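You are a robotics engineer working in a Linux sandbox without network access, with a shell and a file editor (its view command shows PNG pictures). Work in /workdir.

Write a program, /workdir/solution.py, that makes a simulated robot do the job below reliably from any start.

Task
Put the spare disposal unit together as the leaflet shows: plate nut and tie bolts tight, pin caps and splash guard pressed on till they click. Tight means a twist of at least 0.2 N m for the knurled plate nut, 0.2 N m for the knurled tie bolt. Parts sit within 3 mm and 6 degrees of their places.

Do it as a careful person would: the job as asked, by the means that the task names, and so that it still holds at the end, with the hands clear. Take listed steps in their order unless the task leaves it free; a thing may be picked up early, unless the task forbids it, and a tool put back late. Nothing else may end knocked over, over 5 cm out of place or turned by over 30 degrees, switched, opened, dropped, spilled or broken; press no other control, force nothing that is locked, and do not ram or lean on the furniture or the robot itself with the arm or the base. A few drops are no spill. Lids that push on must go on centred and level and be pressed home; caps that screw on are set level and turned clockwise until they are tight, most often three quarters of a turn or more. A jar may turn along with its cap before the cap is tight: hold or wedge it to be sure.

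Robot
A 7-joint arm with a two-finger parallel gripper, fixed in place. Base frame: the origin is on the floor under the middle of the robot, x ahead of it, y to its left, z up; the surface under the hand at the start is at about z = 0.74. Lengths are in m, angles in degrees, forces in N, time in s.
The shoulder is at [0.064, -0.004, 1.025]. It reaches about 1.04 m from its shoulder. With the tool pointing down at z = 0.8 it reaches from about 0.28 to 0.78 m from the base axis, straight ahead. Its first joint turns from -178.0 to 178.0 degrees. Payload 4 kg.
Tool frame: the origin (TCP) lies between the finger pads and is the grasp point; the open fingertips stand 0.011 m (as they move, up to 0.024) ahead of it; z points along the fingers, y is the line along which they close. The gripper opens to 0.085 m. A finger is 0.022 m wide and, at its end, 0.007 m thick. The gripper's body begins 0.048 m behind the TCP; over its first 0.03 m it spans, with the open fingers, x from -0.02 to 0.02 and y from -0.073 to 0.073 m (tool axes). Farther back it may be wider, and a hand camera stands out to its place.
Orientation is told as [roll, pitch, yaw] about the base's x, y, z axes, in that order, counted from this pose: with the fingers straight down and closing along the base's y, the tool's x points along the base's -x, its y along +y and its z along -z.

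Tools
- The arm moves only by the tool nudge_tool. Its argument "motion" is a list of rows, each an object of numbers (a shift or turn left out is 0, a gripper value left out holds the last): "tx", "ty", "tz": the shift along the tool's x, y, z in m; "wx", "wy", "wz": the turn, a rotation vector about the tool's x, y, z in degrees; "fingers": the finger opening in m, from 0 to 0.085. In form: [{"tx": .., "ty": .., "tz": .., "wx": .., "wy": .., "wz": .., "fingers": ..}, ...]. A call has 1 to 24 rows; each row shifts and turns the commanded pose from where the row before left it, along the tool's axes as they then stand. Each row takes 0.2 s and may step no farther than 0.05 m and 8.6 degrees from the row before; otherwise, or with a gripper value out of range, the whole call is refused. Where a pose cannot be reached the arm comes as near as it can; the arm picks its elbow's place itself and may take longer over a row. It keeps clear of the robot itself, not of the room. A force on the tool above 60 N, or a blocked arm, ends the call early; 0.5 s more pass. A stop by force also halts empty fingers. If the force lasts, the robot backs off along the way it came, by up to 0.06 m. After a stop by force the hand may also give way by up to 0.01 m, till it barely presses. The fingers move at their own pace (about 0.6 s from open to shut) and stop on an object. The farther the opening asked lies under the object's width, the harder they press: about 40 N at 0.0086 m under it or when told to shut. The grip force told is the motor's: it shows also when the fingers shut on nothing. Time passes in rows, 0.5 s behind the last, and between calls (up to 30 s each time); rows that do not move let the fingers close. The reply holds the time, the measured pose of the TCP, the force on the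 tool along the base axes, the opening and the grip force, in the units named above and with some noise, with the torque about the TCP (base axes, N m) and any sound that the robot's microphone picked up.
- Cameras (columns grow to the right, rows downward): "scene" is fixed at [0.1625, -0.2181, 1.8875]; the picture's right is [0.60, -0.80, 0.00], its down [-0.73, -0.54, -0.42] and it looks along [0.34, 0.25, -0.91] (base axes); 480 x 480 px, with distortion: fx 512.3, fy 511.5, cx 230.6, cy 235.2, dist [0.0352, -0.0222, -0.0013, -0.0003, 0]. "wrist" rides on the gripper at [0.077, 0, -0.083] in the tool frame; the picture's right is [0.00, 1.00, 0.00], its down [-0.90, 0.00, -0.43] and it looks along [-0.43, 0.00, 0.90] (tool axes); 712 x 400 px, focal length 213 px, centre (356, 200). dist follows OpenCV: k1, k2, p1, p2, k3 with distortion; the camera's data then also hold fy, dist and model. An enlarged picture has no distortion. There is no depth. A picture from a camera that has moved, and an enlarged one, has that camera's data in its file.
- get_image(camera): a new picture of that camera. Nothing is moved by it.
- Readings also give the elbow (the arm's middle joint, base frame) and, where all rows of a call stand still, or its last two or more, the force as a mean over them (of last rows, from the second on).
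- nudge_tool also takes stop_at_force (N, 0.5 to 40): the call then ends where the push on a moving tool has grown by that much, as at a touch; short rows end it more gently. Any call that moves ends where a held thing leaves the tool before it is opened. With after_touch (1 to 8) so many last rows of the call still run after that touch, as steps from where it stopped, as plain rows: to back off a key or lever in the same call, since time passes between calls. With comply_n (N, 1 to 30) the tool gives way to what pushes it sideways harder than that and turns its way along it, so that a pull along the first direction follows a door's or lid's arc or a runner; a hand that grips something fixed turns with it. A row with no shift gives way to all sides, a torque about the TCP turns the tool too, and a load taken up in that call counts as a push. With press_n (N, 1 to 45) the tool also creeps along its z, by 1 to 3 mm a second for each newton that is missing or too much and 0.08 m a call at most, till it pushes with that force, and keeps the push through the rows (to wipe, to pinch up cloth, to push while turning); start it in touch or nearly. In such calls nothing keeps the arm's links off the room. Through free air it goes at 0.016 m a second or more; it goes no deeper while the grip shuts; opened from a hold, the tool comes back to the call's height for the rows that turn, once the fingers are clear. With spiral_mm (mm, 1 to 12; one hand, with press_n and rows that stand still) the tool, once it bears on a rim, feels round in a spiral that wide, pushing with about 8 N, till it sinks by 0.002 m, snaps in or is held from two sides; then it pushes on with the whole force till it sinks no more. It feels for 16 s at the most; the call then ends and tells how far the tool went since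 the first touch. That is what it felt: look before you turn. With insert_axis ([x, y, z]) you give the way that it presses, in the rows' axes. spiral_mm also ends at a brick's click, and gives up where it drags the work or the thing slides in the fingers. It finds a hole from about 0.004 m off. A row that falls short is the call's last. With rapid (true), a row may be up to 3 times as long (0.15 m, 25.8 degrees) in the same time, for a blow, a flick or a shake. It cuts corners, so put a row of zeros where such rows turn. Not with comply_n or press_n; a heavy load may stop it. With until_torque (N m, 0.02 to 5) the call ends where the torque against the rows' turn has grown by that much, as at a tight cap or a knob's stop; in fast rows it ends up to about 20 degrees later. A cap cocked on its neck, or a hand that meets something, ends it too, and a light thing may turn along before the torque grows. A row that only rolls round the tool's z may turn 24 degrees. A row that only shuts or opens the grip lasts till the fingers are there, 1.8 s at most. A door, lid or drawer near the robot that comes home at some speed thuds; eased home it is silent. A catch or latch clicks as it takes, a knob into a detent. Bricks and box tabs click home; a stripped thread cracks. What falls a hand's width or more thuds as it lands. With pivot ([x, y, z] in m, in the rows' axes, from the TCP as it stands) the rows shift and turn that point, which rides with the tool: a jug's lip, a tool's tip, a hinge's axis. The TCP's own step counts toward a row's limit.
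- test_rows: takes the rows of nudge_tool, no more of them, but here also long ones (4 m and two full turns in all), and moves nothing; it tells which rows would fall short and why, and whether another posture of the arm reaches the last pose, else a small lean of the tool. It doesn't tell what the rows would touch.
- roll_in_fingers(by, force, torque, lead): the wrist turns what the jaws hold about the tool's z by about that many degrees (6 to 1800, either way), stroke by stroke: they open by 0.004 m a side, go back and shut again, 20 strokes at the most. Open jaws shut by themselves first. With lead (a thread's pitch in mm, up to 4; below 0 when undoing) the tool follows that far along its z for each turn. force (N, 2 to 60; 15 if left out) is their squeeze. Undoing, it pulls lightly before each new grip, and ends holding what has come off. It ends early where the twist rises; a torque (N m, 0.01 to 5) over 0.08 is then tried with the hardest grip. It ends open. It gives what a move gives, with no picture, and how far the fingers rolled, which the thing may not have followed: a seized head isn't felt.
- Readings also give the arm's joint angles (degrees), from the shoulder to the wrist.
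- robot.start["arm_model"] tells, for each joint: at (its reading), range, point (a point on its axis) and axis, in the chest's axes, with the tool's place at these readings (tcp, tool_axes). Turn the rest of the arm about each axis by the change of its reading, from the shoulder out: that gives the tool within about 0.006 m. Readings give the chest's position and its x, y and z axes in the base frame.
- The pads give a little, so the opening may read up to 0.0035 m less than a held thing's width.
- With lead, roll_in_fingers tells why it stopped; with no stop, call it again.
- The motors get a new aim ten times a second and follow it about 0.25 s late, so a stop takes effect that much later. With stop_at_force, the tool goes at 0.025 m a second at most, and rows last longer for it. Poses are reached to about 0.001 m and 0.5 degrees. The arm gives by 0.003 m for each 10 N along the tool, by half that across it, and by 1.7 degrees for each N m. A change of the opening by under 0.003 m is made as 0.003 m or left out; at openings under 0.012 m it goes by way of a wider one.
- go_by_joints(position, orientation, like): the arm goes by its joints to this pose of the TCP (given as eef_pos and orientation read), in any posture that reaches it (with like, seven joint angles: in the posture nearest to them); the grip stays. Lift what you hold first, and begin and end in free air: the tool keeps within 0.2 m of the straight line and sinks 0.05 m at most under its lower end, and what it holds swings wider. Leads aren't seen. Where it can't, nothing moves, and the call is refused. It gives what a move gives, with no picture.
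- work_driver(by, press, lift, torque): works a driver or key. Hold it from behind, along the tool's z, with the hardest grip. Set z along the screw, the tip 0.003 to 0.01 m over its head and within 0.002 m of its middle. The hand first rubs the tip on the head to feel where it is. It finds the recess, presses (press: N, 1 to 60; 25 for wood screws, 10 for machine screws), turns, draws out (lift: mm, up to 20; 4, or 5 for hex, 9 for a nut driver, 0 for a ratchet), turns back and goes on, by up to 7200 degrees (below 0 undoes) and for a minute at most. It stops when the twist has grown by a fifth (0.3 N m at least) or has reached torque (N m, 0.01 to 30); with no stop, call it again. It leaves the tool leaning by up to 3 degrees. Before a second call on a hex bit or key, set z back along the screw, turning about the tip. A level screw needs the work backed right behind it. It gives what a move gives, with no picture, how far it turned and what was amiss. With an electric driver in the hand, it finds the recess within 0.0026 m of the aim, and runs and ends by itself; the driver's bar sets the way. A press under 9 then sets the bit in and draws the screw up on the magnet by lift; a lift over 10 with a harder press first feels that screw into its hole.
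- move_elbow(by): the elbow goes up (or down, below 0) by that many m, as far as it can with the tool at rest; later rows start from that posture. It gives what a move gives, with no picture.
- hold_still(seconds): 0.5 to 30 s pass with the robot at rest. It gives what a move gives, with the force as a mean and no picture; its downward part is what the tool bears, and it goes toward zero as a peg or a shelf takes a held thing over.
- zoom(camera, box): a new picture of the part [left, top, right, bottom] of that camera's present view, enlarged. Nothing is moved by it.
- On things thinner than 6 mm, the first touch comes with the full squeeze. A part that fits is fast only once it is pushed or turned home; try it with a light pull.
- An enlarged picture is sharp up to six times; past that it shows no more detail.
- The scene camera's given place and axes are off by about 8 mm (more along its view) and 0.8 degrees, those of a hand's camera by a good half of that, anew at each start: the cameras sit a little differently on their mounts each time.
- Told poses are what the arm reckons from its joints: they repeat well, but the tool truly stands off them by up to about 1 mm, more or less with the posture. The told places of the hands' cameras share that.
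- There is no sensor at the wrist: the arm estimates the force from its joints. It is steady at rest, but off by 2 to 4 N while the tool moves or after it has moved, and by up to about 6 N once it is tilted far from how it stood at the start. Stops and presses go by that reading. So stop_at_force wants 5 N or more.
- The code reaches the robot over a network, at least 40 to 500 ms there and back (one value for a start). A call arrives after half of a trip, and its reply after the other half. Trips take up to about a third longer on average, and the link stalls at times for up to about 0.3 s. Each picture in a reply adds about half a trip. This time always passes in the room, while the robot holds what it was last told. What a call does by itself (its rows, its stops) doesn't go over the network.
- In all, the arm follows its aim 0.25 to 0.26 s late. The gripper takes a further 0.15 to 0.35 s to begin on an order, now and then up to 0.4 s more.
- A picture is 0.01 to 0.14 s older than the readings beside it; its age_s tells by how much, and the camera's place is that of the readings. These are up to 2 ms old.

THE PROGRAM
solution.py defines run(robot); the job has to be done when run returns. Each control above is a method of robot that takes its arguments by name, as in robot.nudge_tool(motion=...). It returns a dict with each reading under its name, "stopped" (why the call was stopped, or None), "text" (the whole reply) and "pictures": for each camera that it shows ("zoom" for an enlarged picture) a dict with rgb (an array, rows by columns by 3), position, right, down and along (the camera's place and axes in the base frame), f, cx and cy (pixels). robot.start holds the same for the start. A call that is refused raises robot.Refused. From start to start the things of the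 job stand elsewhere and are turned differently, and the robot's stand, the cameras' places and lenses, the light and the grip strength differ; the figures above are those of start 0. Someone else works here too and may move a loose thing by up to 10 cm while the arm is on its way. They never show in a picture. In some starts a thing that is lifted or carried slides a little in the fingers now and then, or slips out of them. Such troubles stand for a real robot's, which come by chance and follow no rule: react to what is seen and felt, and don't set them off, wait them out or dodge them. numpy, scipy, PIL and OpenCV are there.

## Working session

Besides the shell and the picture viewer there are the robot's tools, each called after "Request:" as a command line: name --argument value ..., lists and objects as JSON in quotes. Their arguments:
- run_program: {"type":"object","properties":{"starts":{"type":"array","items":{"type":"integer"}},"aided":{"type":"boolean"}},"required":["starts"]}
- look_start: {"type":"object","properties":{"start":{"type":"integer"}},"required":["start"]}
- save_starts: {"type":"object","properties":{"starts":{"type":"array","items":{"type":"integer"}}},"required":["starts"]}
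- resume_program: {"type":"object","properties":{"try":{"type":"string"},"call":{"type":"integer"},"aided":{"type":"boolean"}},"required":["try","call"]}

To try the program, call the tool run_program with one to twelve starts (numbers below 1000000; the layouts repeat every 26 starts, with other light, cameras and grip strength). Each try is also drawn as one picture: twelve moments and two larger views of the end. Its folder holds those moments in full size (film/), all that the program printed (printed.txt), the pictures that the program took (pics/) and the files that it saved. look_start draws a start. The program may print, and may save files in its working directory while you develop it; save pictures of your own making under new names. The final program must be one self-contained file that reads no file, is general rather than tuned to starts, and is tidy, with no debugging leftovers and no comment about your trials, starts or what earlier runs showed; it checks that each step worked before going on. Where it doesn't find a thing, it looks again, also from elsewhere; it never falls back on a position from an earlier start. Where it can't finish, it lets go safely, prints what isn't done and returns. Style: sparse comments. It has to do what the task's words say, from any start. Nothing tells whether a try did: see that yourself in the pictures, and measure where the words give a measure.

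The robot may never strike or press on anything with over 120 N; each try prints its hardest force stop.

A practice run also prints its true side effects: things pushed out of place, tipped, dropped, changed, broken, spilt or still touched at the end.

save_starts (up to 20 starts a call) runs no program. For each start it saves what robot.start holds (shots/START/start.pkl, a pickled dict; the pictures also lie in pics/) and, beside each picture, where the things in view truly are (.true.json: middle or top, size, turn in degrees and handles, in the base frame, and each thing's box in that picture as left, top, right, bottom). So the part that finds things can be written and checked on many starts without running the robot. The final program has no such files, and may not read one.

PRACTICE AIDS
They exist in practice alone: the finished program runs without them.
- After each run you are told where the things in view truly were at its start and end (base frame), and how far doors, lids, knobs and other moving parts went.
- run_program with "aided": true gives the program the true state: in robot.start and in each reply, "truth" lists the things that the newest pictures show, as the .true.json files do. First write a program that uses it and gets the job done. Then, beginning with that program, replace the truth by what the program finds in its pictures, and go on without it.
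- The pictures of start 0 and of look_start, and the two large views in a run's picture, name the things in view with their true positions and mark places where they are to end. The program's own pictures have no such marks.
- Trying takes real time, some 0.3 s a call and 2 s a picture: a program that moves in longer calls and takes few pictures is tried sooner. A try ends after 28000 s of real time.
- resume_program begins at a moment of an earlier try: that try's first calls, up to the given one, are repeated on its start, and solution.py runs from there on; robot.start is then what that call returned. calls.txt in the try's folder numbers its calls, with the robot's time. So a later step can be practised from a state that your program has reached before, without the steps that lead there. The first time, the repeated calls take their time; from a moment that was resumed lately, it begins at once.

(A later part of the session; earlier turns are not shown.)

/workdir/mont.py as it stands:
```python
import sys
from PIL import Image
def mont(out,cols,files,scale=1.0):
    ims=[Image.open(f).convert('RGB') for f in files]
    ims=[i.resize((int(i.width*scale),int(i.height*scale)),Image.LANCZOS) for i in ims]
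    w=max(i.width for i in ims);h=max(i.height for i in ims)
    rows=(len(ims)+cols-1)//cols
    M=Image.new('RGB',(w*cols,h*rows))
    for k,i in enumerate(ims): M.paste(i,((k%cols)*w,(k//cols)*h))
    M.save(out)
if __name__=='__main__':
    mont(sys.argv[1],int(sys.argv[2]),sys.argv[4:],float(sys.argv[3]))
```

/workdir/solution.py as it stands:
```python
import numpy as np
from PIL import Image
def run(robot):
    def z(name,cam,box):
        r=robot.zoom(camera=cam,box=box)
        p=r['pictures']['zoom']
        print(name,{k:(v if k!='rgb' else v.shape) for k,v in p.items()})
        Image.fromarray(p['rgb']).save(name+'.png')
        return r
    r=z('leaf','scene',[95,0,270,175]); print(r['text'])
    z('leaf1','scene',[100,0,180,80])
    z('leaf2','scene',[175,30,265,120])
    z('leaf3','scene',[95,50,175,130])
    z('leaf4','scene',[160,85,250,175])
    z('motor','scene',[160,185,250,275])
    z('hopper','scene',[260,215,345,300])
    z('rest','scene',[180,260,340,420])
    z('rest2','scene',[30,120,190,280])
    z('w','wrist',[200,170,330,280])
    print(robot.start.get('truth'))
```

View /tmp/a.png

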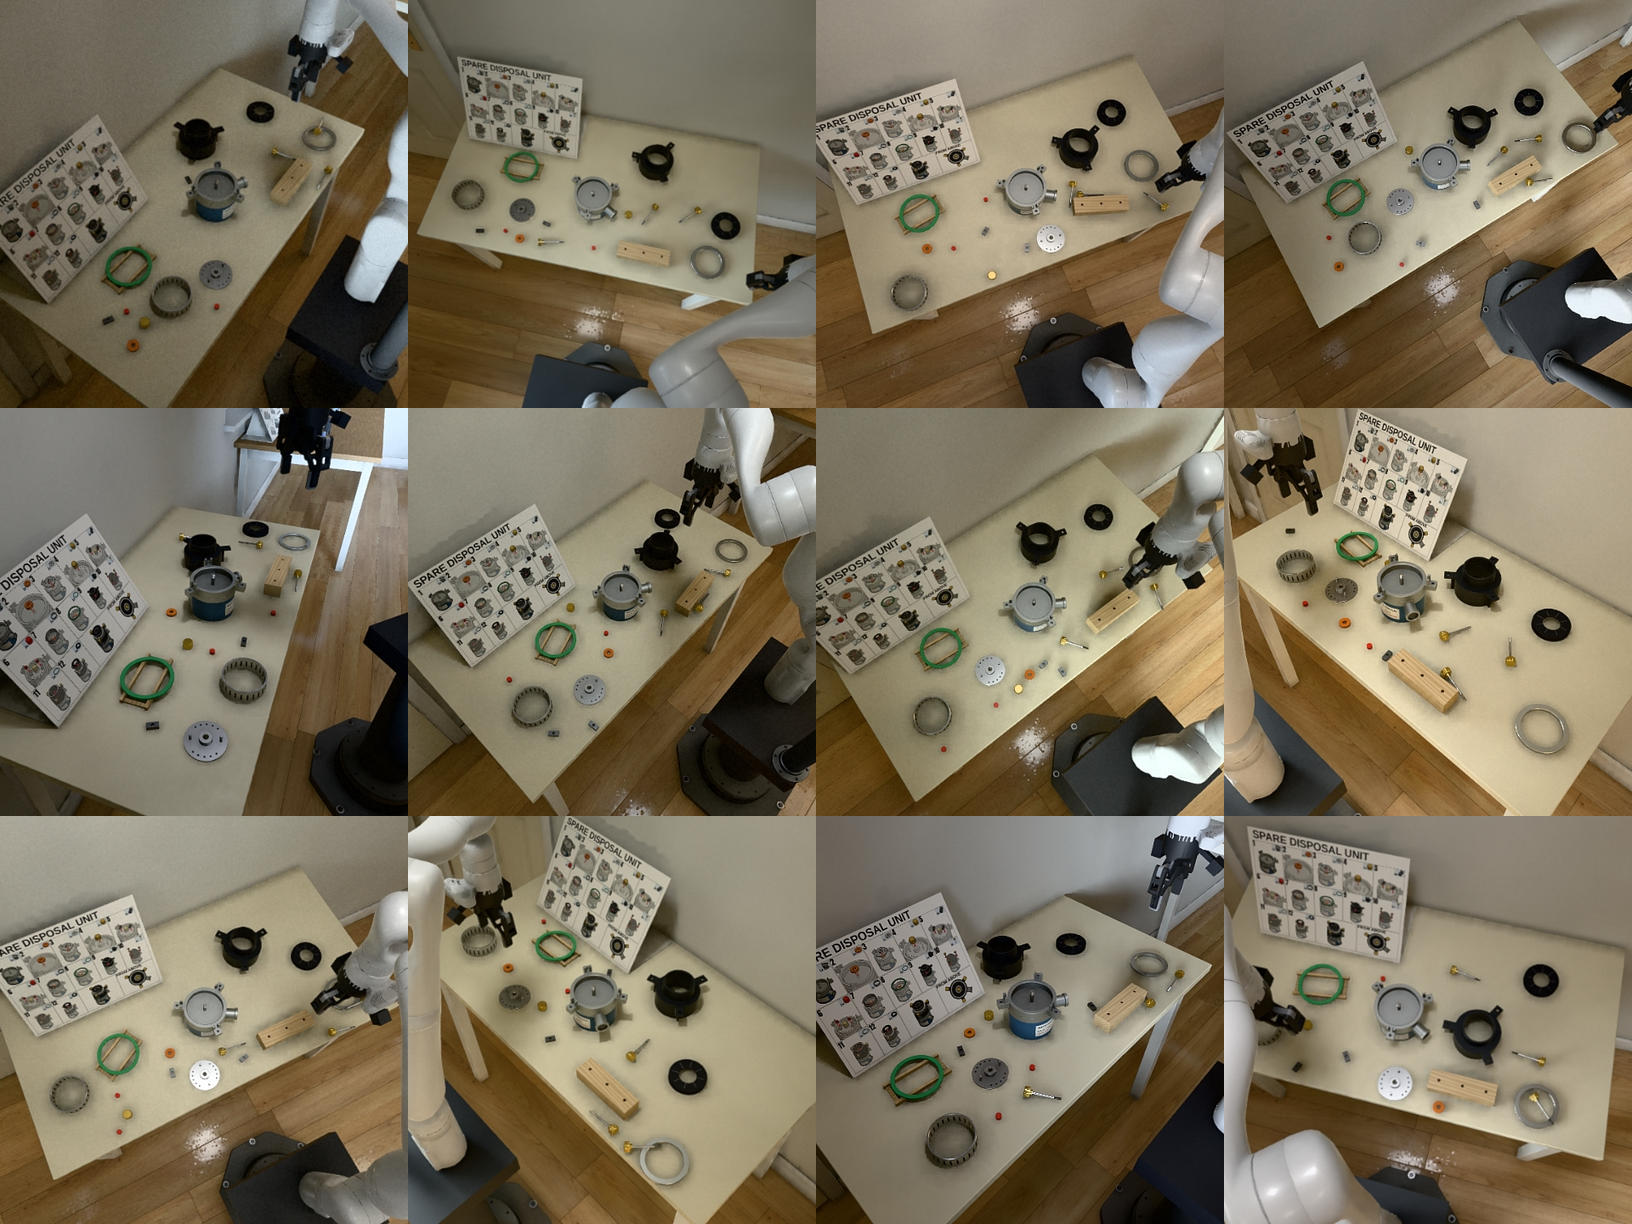

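```bash
cd /workdir; python3 - <<'E'
import json,pickle,numpy as np
for s in range(20):
    d=pickle.load(open(f'shots/{s}/start.pkl','rb'))
    T={}
    for c in ('scene','wrist'):
        for t in json.load(open(f'shots/{s}/pics/000_{c}.true.json'))['things']:
            T[(t['name'],tuple(t.get('centre',t.get('top',[]))))]=t
    p=d['pictures']['scene'];w=d['pictures']['wrist']
    m=[t for t in T.values() if 'motor' in t['name']]
    r=[np.hypot(*t['centre'][:2]) for t in T.values()]
    print(s,len(T),d['eef_pos'],d['orientation'],p['position'],p['f'],w['f'],w['rgb'].shape,[(m['centre'],m['yaw']) for m in m],'%.2f %.2f'%(min(r),max(r)))
    if s in (1,12):
        for t in T.values(): print('    ',{k:v for k,v in t.items() if k!='box'})
E
```

```text
0 16 [0.3854, 0.3151, 1.069] [-0.1, 0.0, 0.0] [ 0.1625 -0.2181  1.8875] 512.3 213.4 (400, 712, 3) [([0.511, 0.145, 0.802], -90.0)] 0.39 0.76
1 16 [0.3891, -0.1687, 1.1362] [0.1, -0.2, 0.1] [0.0415 0.8082 1.9421] 603.6 213.4 (400, 712, 3) [] 0.42 0.76
     {'name': 'shaft seal', 'centre': [0.449, 0.476, 0.744], 'size': [0.03, 0.03, 0.008], 'yaw': -37.0, 'tilt': 0, 'foot_top_z': [0.74, 0.748]}
     {'name': 'turning plate', 'centre': [0.394, 0.194, 0.751], 'size': [0.09, 0.09, 0.022], 'yaw': -95.0, 'tilt': 0, 'foot_top_z': [0.74, 0.762]}
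     {'name': 'swivel lug', 'centre': [0.542, 0.46, 0.745], 'size': [0.013, 0.027, 0.01], 'yaw': 152.0, 'tilt': 0, 'foot_top_z': [0.74, 0.75]}
     {'name': 'swivel lug', 'centre': [0.649, -0.037, 0.745], 'size': [0.013, 0.027, 0.01], 'yaw': 61.0, 'tilt': 0, 'foot_top_z': [0.74, 0.75]}
     {'name': 'slotted ring', 'centre': [0.446, 0.32, 0.757], 'size': [0.103, 0.103, 0.035], 'yaw': -84.0, 'tilt': 0, 'foot_top_z': [0.74, 0.775]}
     {'name': 'green gasket', 'centre': [0.596, 0.312, 0.755], 'size': [0.124, 0.124, 0.006], 'yaw': -93.0, 'tilt': 0, 'foot_top_z': [0.752, 0.758]}
     {'name': 'black hopper', 'centre': [0.726, -0.176, 0.783], 'size': [0.169, 0.152, 0.086], 'yaw': 87.0, 'tilt': 0, 'foot_top_z': [0.74, 0.826]}
     {'name': 'mounting ring', 'centre': [0.4, -0.436, 0.744], 'size': [0.112, 0.112, 0.009], 'yaw': 5.0, 'tilt': 0, 'foot_top_z': [0.74, 0.749]}
     {'name': 'knurled plate nut', 'centre': [0.46, 0.415, 0.75], 'size': [0.026, 0.026, 0.02], 'yaw': 53.0, 'tilt': 0, 'foot_top_z': [0.74, 0.76]}
     {'name': 'splash guard', 'centre': [0.624, -0.433, 0.748], 'size': [0.097, 0.097, 0.016], 'yaw': -151.0, 'tilt': 0, 'foot_top_z': [0.74, 0.756]}
     {'name': 'red pin cap', 'centre': [0.519, 0.416, 0.745], 'size': [0.014, 0.014, 0.011], 'yaw': -114.0, 'tilt': 0, 'foot_top_z': [0.74, 0.751]}
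     {'name': 'red pin cap', 'centre': [0.339, 0.273, 0.745], 'size': [0.014, 0.014, 0.011], 'yaw': -29.0, 'tilt': 0, 'foot_top_z': [0.74, 0.751]}
     {'name': 'knurled tie bolt', 'centre': [0.453, -0.298, 0.748], 'size': [0.025, 0.025, 0.088], 'yaw': -79.0, 'tilt': 82, 'foot_top_z': [0.729, 0.768]}
     {'name': 'knurled tie bolt', 'centre': [0.309, -0.278, 0.748], 'size': [0.025, 0.025, 0.088], 'yaw': 2.0, 'tilt': 82, 'foot_top_z': [0.73, 0.767]}
     {'name': 'knurled tie bolt', 'centre': [0.424, -0.489, 0.752], 'size': [0.025, 0.025, 0.088], 'yaw': 13.0, 'tilt': 89, 'foot_top_z': [0.734, 0.769]}
     {'name': 'bolt block', 'centre': [0.38, -0.2, 0.76], 'size': [0.17, 0.05, 0.04], 'yaw': -90.0, 'tilt': 0, 'foot_top_z': [0.74, 0.78]}
2 16 [0.4312, -0.3311, 1.0806] [-0.1, 0.0, 0.1] [0.2458 0.0224 1.8774] 408.8 213.4 (400, 712, 3) [] 0.53 0.89
3 16 [0.4402, -0.3185, 1.0504] [-0.1, 0.0, 0.1] [0.2909 0.1774 1.943 ] 459.2 213.4 (400, 712, 3) [] 0.47 0.89
4 16 [0.4176, -0.193, 1.1088] [0.0, 0.0, 0.1] [0.2962 0.3902 1.9018] 435.1 213.4 (400, 712, 3) [] 0.44 0.84
5 16 [0.3762, -0.2641, 1.1372] [0.2, 0.1, -0.1] [0.8965 0.3657 1.446 ] 454.0 213.4 (400, 712, 3) [([0.499, -0.365, 0.802], -135.0)] 0.43 0.86
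6 16 [0.4577, -0.0466, 1.1078] [0.0, -0.1, 0.1] [0.1084 0.6633 1.7476] 452.0 213.4 (400, 712, 3) [] 0.40 0.81
7 16 [0.4035, -0.1518, 1.1251] [0.0, -0.1, 0.0] [0.2916 0.3106 1.8867] 462.4 213.4 (400, 712, 3) [] 0.38 0.82
8 16 [0.4397, 0.2599, 1.0721] [0.0, 0.0, 0.0] [ 0.0384 -0.467   1.6429] 520.5 213.4 (400, 712, 3) [([0.561, 0.095, 0.802], -90.0)] 0.43 0.81
9 16 [0.4301, -0.1637, 1.0969] [-0.1, 0.0, 0.1] [0.2885 0.2552 1.8735] 455.5 213.4 (400, 712, 3) [] 0.46 0.80
10 16 [0.413, 0.2011, 1.0545] [0.0, 0.0, 0.1] [-0.0353 -0.6287  1.9282] 639.7 213.4 (400, 712, 3) [([0.561, 0.045, 0.802], -90.0)] 0.42 0.83
11 16 [0.4259, -0.1732, 1.064] [0.0, 0.0, 0.0] [0.0835 0.6476 1.5565] 474.7 213.4 (400, 712, 3) [] 0.44 0.80
12 16 [0.3738, 0.2667, 1.1392] [0.0, 0.0, 0.1] [ 0.1776 -0.0609  1.8947] 533.7 213.4 (400, 712, 3) [([0.561, 0.095, 0.802], -90.0)] 0.37 0.82
     {'name': 'shaft seal', 'centre': [0.371, -0.054, 0.744], 'size': [0.03, 0.03, 0.008], 'yaw': -93.0, 'tilt': 0, 'foot_top_z': [0.74, 0.748]}
     {'name': 'turning plate', 'centre': [0.403, 0.069, 0.751], 'size': [0.09, 0.09, 0.022], 'yaw': 177.0, 'tilt': 0, 'foot_top_z': [0.74, 0.762]}
     {'name': 'swivel lug', 'centre': [0.441, 0.212, 0.745], 'size': [0.013, 0.027, 0.01], 'yaw': -55.0, 'tilt': 0, 'foot_top_z': [0.74, 0.75]}
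     {'name': 'swivel lug', 'centre': [0.382, 0.328, 0.745], 'size': [0.013, 0.027, 0.01], 'yaw': -110.0, 'tilt': 0, 'foot_top_z': [0.74, 0.75]}
     {'name': 'slotted ring', 'centre': [0.465, 0.453, 0.757], 'size': [0.103, 0.103, 0.035], 'yaw': -79.0, 'tilt': 0, 'foot_top_z': [0.74, 0.775]}
     {'name': 'green gasket', 'centre': [0.62, 0.342, 0.755], 'size': [0.124, 0.124, 0.006], 'yaw': -82.0, 'tilt': 0, 'foot_top_z': [0.752, 0.758]}
     {'name': 'black hopper', 'centre': [0.576, -0.092, 0.783], 'size': [0.169, 0.152, 0.086], 'yaw': -179.0, 'tilt': 0, 'foot_top_z': [0.74, 0.826]}
     {'name': 'mounting ring', 'centre': [0.434, -0.292, 0.744], 'size': [0.112, 0.112, 0.009], 'yaw': -98.0, 'tilt': 0, 'foot_top_z': [0.74, 0.749]}
     {'name': 'knurled plate nut', 'centre': [0.498, 0.339, 0.75], 'size': [0.026, 0.026, 0.02], 'yaw': 117.0, 'tilt': 0, 'foot_top_z': [0.74, 0.76]}
     {'name': 'splash guard', 'centre': [0.781, -0.249, 0.748], 'size': [0.097, 0.097, 0.016], 'yaw': 2.0, 'tilt': 0, 'foot_top_z': [0.74, 0.756]}
     {'name': 'red pin cap', 'centre': [0.682, 0.181, 0.745], 'size': [0.014, 0.014, 0.011], 'yaw': -76.0, 'tilt': 0, 'foot_top_z': [0.74, 0.751]}
     {'name': 'red pin cap', 'centre': [0.597, 0.516, 0.745], 'size': [0.014, 0.014, 0.011], 'yaw': 64.0, 'tilt': 0, 'foot_top_z': [0.74, 0.751]}
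     {'name': 'knurled tie bolt', 'centre': [0.553, -0.251, 0.748], 'size': [0.025, 0.025, 0.088], 'yaw': -8.0, 'tilt': 82, 'foot_top_z': [0.73, 0.767]}
     {'name': 'knurled tie bolt', 'centre': [0.428, -0.307, 0.752], 'size': [0.025, 0.025, 0.088], 'yaw': 135.0, 'tilt': 89, 'foot_top_z': [0.739, 0.765]}
     {'name': 'knurled tie bolt', 'centre': [0.749, -0.042, 0.748], 'size': [0.025, 0.025, 0.088], 'yaw': 177.0, 'tilt': 82, 'foot_top_z': [0.727, 0.77]}
     {'name': 'disposal unit motor', 'centre': [0.561, 0.095, 0.802], 'size': [0.174, 0.151, 0.124], 'yaw': -90.0, 'tilt': 0, 'foot_top_z': [0.74, 0.864]}
13 16 [0.418, 0.1911, 1.1051] [0.0, 0.0, 0.1] [ 0.132  -0.5327  1.7281] 510.6 213.4 (400, 712, 3) [([0.561, 0.045, 0.802], -90.0)] 0.42 0.78
14 15 [0.0544, 0.3721, 1.1114] [0.0, 0.0, 0.0] [ 0.4022 -0.4403  2.0575] 652.4 213.4 (400, 712, 3) [] 0.39 0.77
15 16 [0.432, 0.1566, 1.0572] [0.0, 0.1, 0.0] [ 0.0787 -0.6038  1.6015] 468.2 213.4 (400, 712, 3) [([0.561, 0.045, 0.802], -90.0)] 0.39 0.81
16 16 [0.2918, -0.3554, 1.058] [0.0, 0.0, 0.0] [0.3615 0.8447 1.4867] 440.4 213.4 (400, 712, 3) [] 0.41 0.81
17 16 [0.4514, 0.0875, 1.1252] [0.0, 0.0, 0.1] [0.38   0.7877 1.499 ] 439.2 213.4 (400, 712, 3) [([0.562, -0.005, 0.802], -90.0)] 0.42 0.80
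18 15 [0.07, 0.37, 1.1228] [0.1, -0.1, 0.0] [-0.3776  0.9492  1.5882] 479.2 213.4 (400, 712, 3) [] 0.44 0.83
19 16 [0.4263, 0.1726, 1.0948] [0.0, 0.0, 0.0] [-0.0556  0.7328  2.2032] 609.6 213.4 (400, 712, 3) [([0.411, 0.345, 0.802], -90.0)] 0.24 0.86
```

```bash
cd /workdir; cat > /tmp/o.py <<'E'
import json,pickle,numpy as np,cv2
ims=[]
for s in range(20):
    d=pickle.load(open(f'shots/{s}/start.pkl','rb'))
    p=d['pictures']['scene']
    n=400
    xs=np.linspace(1.1,-0.7,n);ys=np.linspace(1.0,-0.8,n)
    X,Y=np.meshgrid(xs,ys,indexing='ij')
    P=np.stack([X,Y,np.full_like(X,0.74)],-1)-p['position']
    z=P@p['along'];u=(P@p['right'])/z*p['f']+p['cx'];v=(P@p['down'])/z*p['f']+p['cy']
    im=cv2.remap(p['rgb'],u.astype('f4'),v.astype('f4'),cv2.INTER_LINEAR)
    c=(int(1.0/1.8*n),int(1.1/1.8*n))
    for r in (0.28,0.78): cv2.circle(im,c,int(r/1.8*n),(255,0,0),1)
    cv2.putText(im,str(s),(5,25),0,0.9,(255,255,0),2)
    ims.append(im)
M=np.vstack([np.hstack(ims[i*5:i*5+5]) for i in range(4)])
cv2.imwrite('/tmp/a.png',M[...,::-1])
E
python3 /tmp/o.py
```

```text
(no output)
```

View /tmp/a.png

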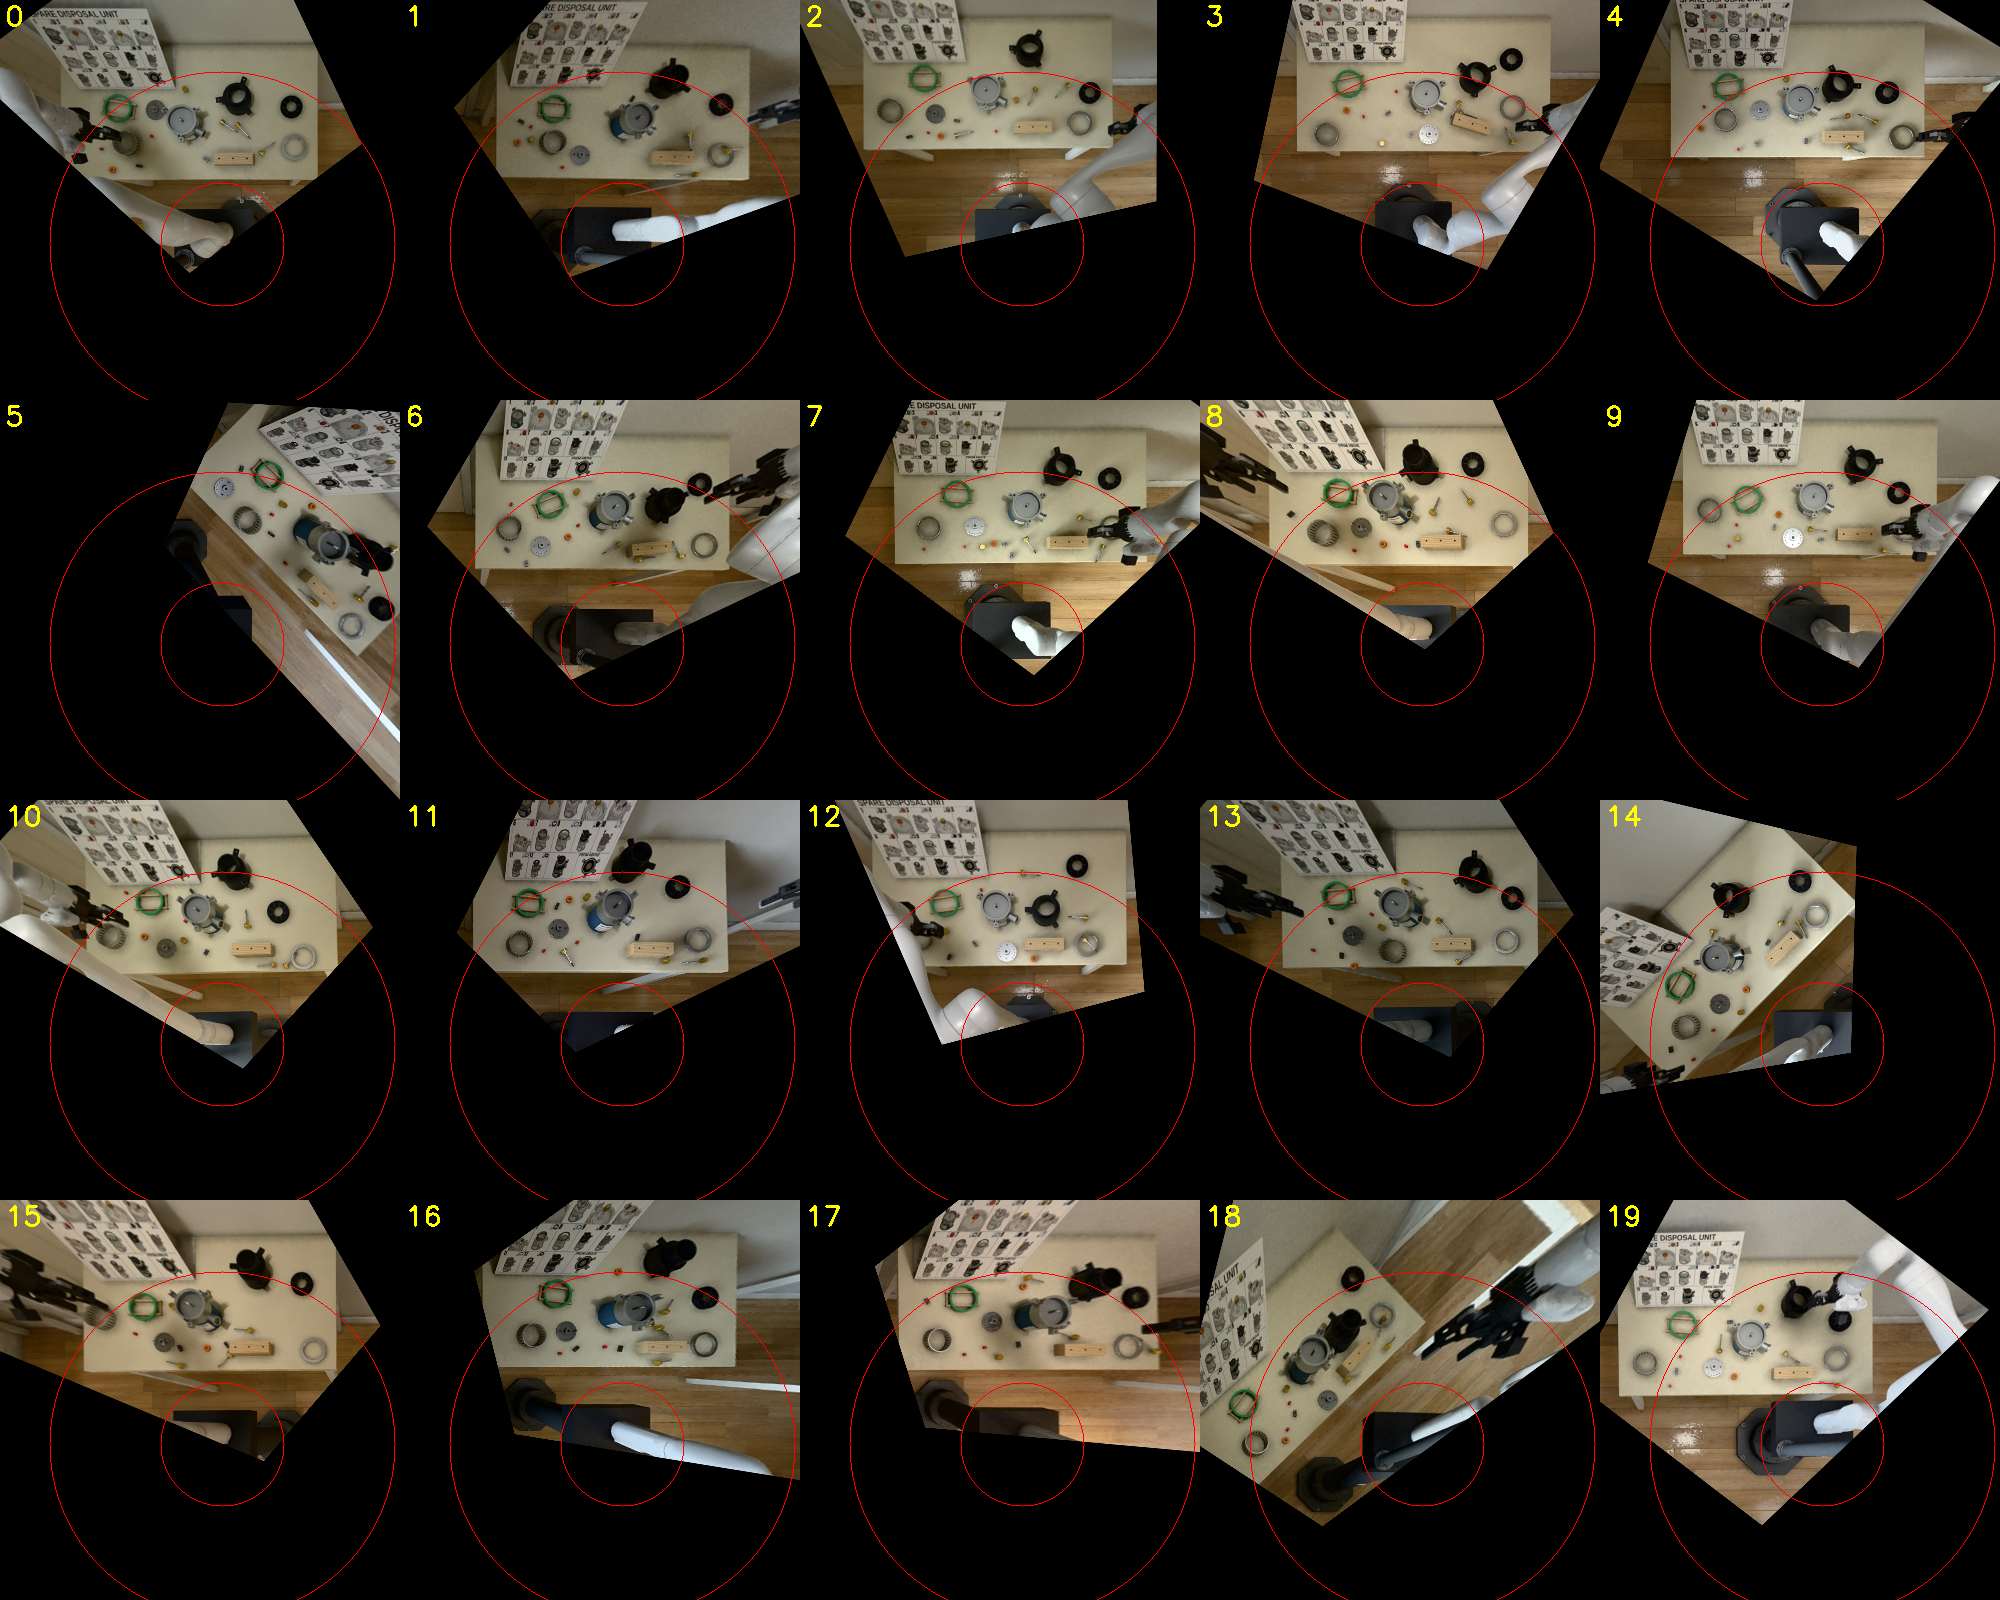

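```bash
mkdir -p /workdir/dev; cd /workdir; cat > dev/exp1.py <<'E'
import time, pickle
import numpy as np
from scipy.spatial.transform import Rotation as Rot
R0=np.diag([-1.,1,-1])
def pose(p,R):
    T=np.eye(4);T[:3,:3]=R;T[:3,3]=p;return T
def rz(a): return Rot.from_euler('z',a,degrees=True).as_matrix()
def rv(v): return Rot.from_rotvec(v,degrees=True).as_matrix()
class A:
    def __init__(s,robot):
        s.r=robot;s.last=robot.start;s.log=[]
    @property
    def T(s): return pose(s.last['eef_pos'],Rot.from_euler('xyz',s.last['orientation'],degrees=True).as_matrix()@R0)
    def move(s,G,**k):
        T=s.T
        w=Rot.from_matrix(T[:3,:3].T@G[:3,:3]).as_rotvec(degrees=True);d=G[:3,3]-T[:3,3]
        n=int(max(np.linalg.norm(w)/8,np.linalg.norm(d)/.045))+1
        rows=[];R=T[:3,:3]
        for i in range(n):
            t=R.T@d/n;R=R@rv(w/n)
            rows.append(dict(zip(['tx','ty','tz','wx','wy','wz'],map(float,[*t,*(w/n)]))))
        t0=time.time()
        s.last=s.r.nudge_tool(motion=rows,**k)
        print('move',n,'err',np.round((s.T[:3,3]-G[:3,3])*1000,1),np.round(Rot.from_matrix(s.T[:3,:3]@G[:3,:3].T).as_rotvec(degrees=True),2),s.last['joint angles'],s.last['force'],s.last['stopped'],list(s.last['pictures']),s.last['clock'],round(time.time()-t0,2))
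    def zoom(s,name,P,z):
        T=s.T;c=T@np.array([.077,0,-.083,1]);q=T[:3,:3].T@(np.array(P)-c[:3])
        al=q@[-.43,0,.9027];u=356+213.4*q[1]/al;v=200+213.4*(q@[-.9027,0,-.43])/al
        w,h=356/z,200/z
        u=np.clip(u,w,712-w);v=np.clip(v,h,400-h)
        t0=time.time()
        r=s.r.zoom(camera='wrist',box=[float(x) for x in (u-w,v-h,u+w,v+h)])
        print(name,r['text'],list(r),round(time.time()-t0,2))
        s.log.append((name,T,r['pictures']['zoom']))
def run(robot):
    a=A(robot)
    def view(name,P,yaw,dist,z,tilt=0,off=0):
        R=rz(yaw)@R0@rv([0,tilt,0])
        d=R@np.array([-np.sin(np.radians(off)),0,np.cos(np.radians(off))])
        c=np.array(P)-d*dist
        G=pose(c-R@[.077,0,-.083],R)
        a.move(G);a.move(G)
        a.zoom(name,P,z)
    M=[.511,.16,.85]
    view('motor',M,-30,.22,2.3); print(a.last['text'])
    print(robot.hold_still(seconds=0.5)['text'])
    print(robot.test_rows(motion=[{'tx':-0.5}]))
    view('motor',M,-90,.22,2.3)
    view('motor',M,-180,.22,2.3)
    view('motor',M,-270,.22,2.3)
    view('motor',M,-270,.24,2.3,0,40)
    view('motor',M,-180,.24,2.3,0,40)
    view('motor',M,-90,.24,2.3,0,40)
    view('motor',M,-90,.28,2.3,-25,40)
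    pickle.dump(a.log,open('log.pkl','wb'))
E
cp dev/exp1.py solution.py
```

```text
(no output)
```

Request:
run_program --starts '[0]' --aided true

```text
start 0: the program ran to its end; ended at 30 s after 26 calls; force stops 0; side effects: none; picture: runs/003_start0/film.png
truly, at the start (base frame, m): shaft seal middle [0.337, 0.489, 0.744], turned 115.0 degrees; turning plate middle [0.603, 0.298, 0.751], turned -171.0 degrees; swivel lug middle [0.382, 0.075, 0.745], turned -40.0 degrees; swivel lug middle [0.354, 0.37, 0.745], turned -10.0 degrees; slotted ring middle [0.451, 0.419, 0.757], turned 179.0 degrees; green gasket middle [0.605, 0.46, 0.755], turned -100.0 degrees; black hopper middle [0.637, -0.054, 0.783], turned -172.0 degrees; mounting ring middle [0.435, -0.316, 0.744], turned -5.0 degrees; knurled plate nut middle [0.691, 0.164, 0.75], turned 135.0 degrees; splash guard middle [0.613, -0.303, 0.748], turned 148.0 degrees; red pin cap middle [0.486, 0.315, 0.745], turned -180.0 degrees; red pin cap middle [0.43, 0.537, 0.745], turned 90.0 degrees; knurled tie bolt middle [0.506, -0.093, 0.748], turned 137.0 degrees; knurled tie bolt middle [0.525, -0.03, 0.748], turned -25.0 degrees; knurled tie bolt middle [0.432, -0.198, 0.748], turned -140.0 degrees; disposal unit motor middle [0.511, 0.145, 0.802], turned -90.0 degrees
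truly, at the end (base frame, m): turning plate middle [0.603, 0.298, 0.751], turned -171.0 degrees; swivel lug middle [0.382, 0.075, 0.745], turned -40.0 degrees; swivel lug middle [0.354, 0.37, 0.745], turned -10.0 degrees; slotted ring middle [0.451, 0.419, 0.757], turned 179.0 degrees; green gasket middle [0.605, 0.46, 0.755], turned -100.0 degrees; black hopper middle [0.637, -0.054, 0.783], turned -172.0 degrees; mounting ring middle [0.435, -0.316, 0.744], turned -5.0 degrees; knurled plate nut middle [0.691, 0.164, 0.75], turned 135.0 degrees; splash guard middle [0.613, -0.303, 0.748], turned 148.0 degrees; red pin cap middle [0.486, 0.315, 0.745], turned -180.0 degrees; red pin cap middle [0.43, 0.537, 0.745], turned 90.0 degrees; knurled tie bolt middle [0.506, -0.093, 0.748], turned 137.0 degrees; knurled tie bolt middle [0.525, -0.03, 0.748], turned -25.0 degrees; knurled tie bolt middle [0.432, -0.198, 0.748], turned -140.0 degrees; disposal unit motor middle [0.511, 0.145, 0.802], turned -90.0 degrees; ring rest middle [0.605, 0.46, 0.746], turned -100.0 degrees
times; it has an f, cx and cy of its own ['stopped', 'text', '2.30 times; it has an f, cx and cy of its own', 'truth', 'pictures'] 0.61
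move 12 err [-0.1  0.4 -0.5] [ 0.2 -0.1 -0.4] [56.3, 19.7, 45.0, 99.4, -15.2, 67.0, -7.3] [-1.3, 0.1, 0.0] None [] 11.2 1.1
move 1 err [ 0.3 -0.2  0.6] [-0.   0.3  0.2] [55.9, 20.0, 44.8, 98.8, -15.1, 67.8, -6.7] [-1.4, -0.4, 0.5] None [] 12.1 0.35
motor 2.30 times; it has an f, cx and cy of its own ['stopped', 'text', '2.30 times; it has an f, cx and cy of its own', 'truth', 'pictures'] 0.82
move 12 err [0.5 0.  0.8] [-0.2  0.  -0.2] [61.6, 40.5, 64.4, 78.7, -36.0, 82.6, -88.8] [-1.2, -0.4, 0.9] None [] 15.5 1.13
move 1 err [-1.   0.1  0.2] [0.4 0.  0.1] [61.6, 40.1, 64.2, 79.3, -36.2, 82.2, -88.3] [-1.0, -0.7, 1.1] None [] 16.4 0.4
motor 2.30 times; it has an f, cx and cy of its own ['stopped', 'text', '2.30 times; it has an f, cx and cy of its own', 'truth', 'pictures'] 0.6
move 4 err [ 0.4 -0.6 -0.5] [ 0.3 -0.2  0.2] [49.2, 36.1, 64.1, 94.0, -34.2, 71.6, -68.1] [1.5, -0.3, 1.2] None [] 18.1 0.93
move 1 err [-0.2  0.6 -0.1] [-0.2  0.1  0.1] [49.5, 36.3, 64.2, 93.6, -33.9, 72.1, -68.7] [1.6, -0.8, 0.5] None [] 19.0 0.97
motor 2.30 times; it has an f, cx and cy of its own ['stopped', 'text', '2.30 times; it has an f, cx and cy of its own', 'truth', 'pictures'] 0.67
move 12 err [ 0.3 -0.4 -0.8] [-0.4 -0.1  0.1] [36.9, 40.5, 38.4, 72.4, -24.2, 75.2, 0.9] [0.0, 0.2, 0.4] None [] 22.3 1.27
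move 1 err [0.3 0.4 0.2] [ 0.1  0.2 -0.5] [36.6, 40.5, 38.4, 72.1, -24.7, 75.7, 0.5] [0.9, 0.2, 0.4] None [] 23.2 0.36
motor 2.30 times; it has an f, cx and cy of its own ['stopped', 'text', '2.30 times; it has an f, cx and cy of its own', 'truth', 'pictures'] 1.38
move 12 err [-0.2 -0.2  0.7] [ 0.  -0.2  0.2] [37.1, 31.6, 15.6, 82.2, -8.7, 67.2, 69.8] [0.5, -0.9, 0.9] None [] 26.5 1.85
move 1 err [ 0.2 -0.4 -0.4] [ 0.1 -0.1  0.1] [37.1, 31.7, 15.6, 82.2, -8.8, 67.2, 69.8] [0.6, -1.1, 1.1] None [] 27.4 0.54
motor 2.30 times; it has an f, cx and cy of its own ['stopped', 'text', '2.30 times; it has an f, cx and cy of its own', 'truth', 'pictures'] 0.59
move 4 err [0.1 0.1 0.5] [-0.1   0.09 -0.34] [53.1, 51.9, 22.5, 54.5, 2.3, 91.3, 53.1] [-1.7, -1.2, 1.4] None [] 29.2 0.63
move 1 err [ 0.3  0.6 -0.7] [-0.    0.18  0.22] [53.2, 51.9, 22.4, 54.9, 2.4, 90.9, 53.5] [-0.9, -1.2, 1.2] None [] 30.1 1.11
motor 2.30 times; it has an f, cx and cy of its own ['stopped', 'text', '2.30 times; it has an f, cx and cy of its own', 'truth', 'pictures'] 1.45
```

```bash
cd /workdir; head -40 runs/003_start0/printed.txt | cut -c1-400; python3 mont.py /tmp/a.png 2 1.0 runs/003_start0/pics/*zoom.png
```

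```text
move 7 err [ 1.1 -0.1 -1. ] [ 0.22 -0.01 -0.  ] [19.4, 33.0, 11.5, 72.5, -6.7, 75.1, 142.0] [-0.7, -0.6, 0.2] None [] 2.0 0.84
move 1 err [-0.9  0.5  1.1] [-0.07  0.27  0.  ] [19.7, 32.9, 11.6, 72.2, -6.4, 75.7, 141.6] [-0.4, -0.6, 0.2] None [] 2.9 0.34
motor 2.30 times; it has an f, cx and cy of its own ['stopped', 'text', '2.30 times; it has an f, cx and cy of its own', 'truth', 'pictures'] 0.72
clock: 2.9
eef_pos: [0.5768, 0.122, 0.9881]
orientation: [-0.2, 0.2, -30.0]
force: [-0.4, -0.6, 0.2]
torque: [0.19, -0.29, 0.2]
grip_width: 0.0852
gripper_force: 0.1
joint angles: [19.7, 32.9, 11.6, 72.2, -6.4, 75.7, 141.6]
elbow: [0.2778, 0.0716, 1.377]
joints allow a turn about the tool's z of: [350.0, -40.0]
chest position: [-0.0001, 0.0001, 1.0248]
chest axes: [[1.0, 0.0, 0.0], [0.0, 1.0, 0.0], [0.0, 0.0, 1.0]]
clock: 4.4
eef_pos: [0.5768, 0.1219, 0.9879]
orientation: [-0.2, 0.2, -30.1]
force: [-0.5, -0.6, 0.2]
mean force: [-0.47, -0.67, 0.25]
torque: [0.19, -0.3, 0.21]
grip_width: 0.0852
gripper_force: 0.0
joint angles: [19.6, 33.0, 11.5, 72.2, -6.4, 75.7, 141.6]
elbow: [0.2778, 0.0716, 1.377]
chest position: [-0.0001, 0.0001, 1.0248]
chest axes: [[1.0, 0.0, 0.0], [0.0, 1.0, 0.0], [0.0, 0.0, 1.0]]
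{'stopped': None, 'text': 'would fall short: row 1 (row 1: joint 4 at its end (1 is at the shoulder); short by 0.308 m and 0.0 degrees; no clear posture reaches the last pose from here)', 'would fall short': 'row 1 (row 1: joint 4 at its end (1 is at the shoulder); short by 0.308 m and 0.0 degrees; no clear posture reaches the last pose from here)', 'truth': [{'name': 'shaft seal', 'centre': [0.33
move 8 err [-0.1 -0.1  0.1] [ 0.  -0.4  0.1] [27.9, 23.8, 25.8, 89.3, -10.8, 69.0, 89.8] [-0.4, 0.6, -0.2] None [] 7.0 1.08
move 1 err [ 0.5 -0.4 -0. ] [-0.4 -0.   0.1] [27.9, 24.2, 25.8, 88.8, -10.6, 69.6, 89.7] [-0.5, 0.6, 0.3] None [] 7.9 0.71
motor 2.30 times; it has an f, cx and cy of its own ['stopped', 'text', '2.30 times; it has an f, cx and cy of its own', 'truth', 'pictures'] 0.61
move 12 err [-0.1  0.4 -0.5] [ 0.2 -0.1 -0.4] [56.3, 19.7, 45.0, 99.4, -15.2, 67.0, -7.3] [-1.3, 0.1, 0.0] None [] 11.2 1.1
move 1 err [ 0.3 -0.2  0.6] [-0.   0.3  0.2] [55.9, 20.0, 44.8, 98.8, -15.1, 67.8, -6.7] [-1.4, -0.4, 0.5] None [] 12.1 0.35
motor 2.30 times; it has an f, cx and cy of its own ['stopped', 'text', '2.30 times; it has an f, cx and cy of its own', 'truth', 'pictures'] 0.82
move 12 err [0.5 0.  0.8] [-0.2  0.  -0.2] [61.6, 40.5, 64.4, 78.7, -36.0, 82.6, -88.8] [-1.2, -0.4, 0.9] None [] 15.5 1.13
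move 1 err [-1.   0.1  0.2] [0.4 0.  0.1] [61.6, 40.1, 64.2, 79.3, -36.2, 82.2, -88.3] [-1.0, -0.7, 1.1] None [] 16.4 0.4
motor 2.30 times; it has an f, cx and cy of its own ['stopped', 'text', '2.30 times; it has an f, cx and cy of its own', 'truth', 'pictures'] 0.6
move 4 err [ 0.4 -0.6 -0.5] [ 0.3 -0.2  0.2] [49.2, 36.1, 64.1, 94.0, -34.2, 71.6, -68.1] [1.5, -0.3, 1.2] None [] 18.1 0.93
move 1 err [-0.2  0.6 -0.1] [-0.2  0.1  0.1] [49.5, 36.3, 64.2, 93.6, -33.9, 72.1, -68.7] [1.6, -0.8, 0.5] None [] 19.0 0.97
motor 2.30 times; it has an f, cx and cy of its own ['stopped', 'text', '2.30 times; it has an f, cx and cy of its own', 'truth', 'pictures'] 0.67
```

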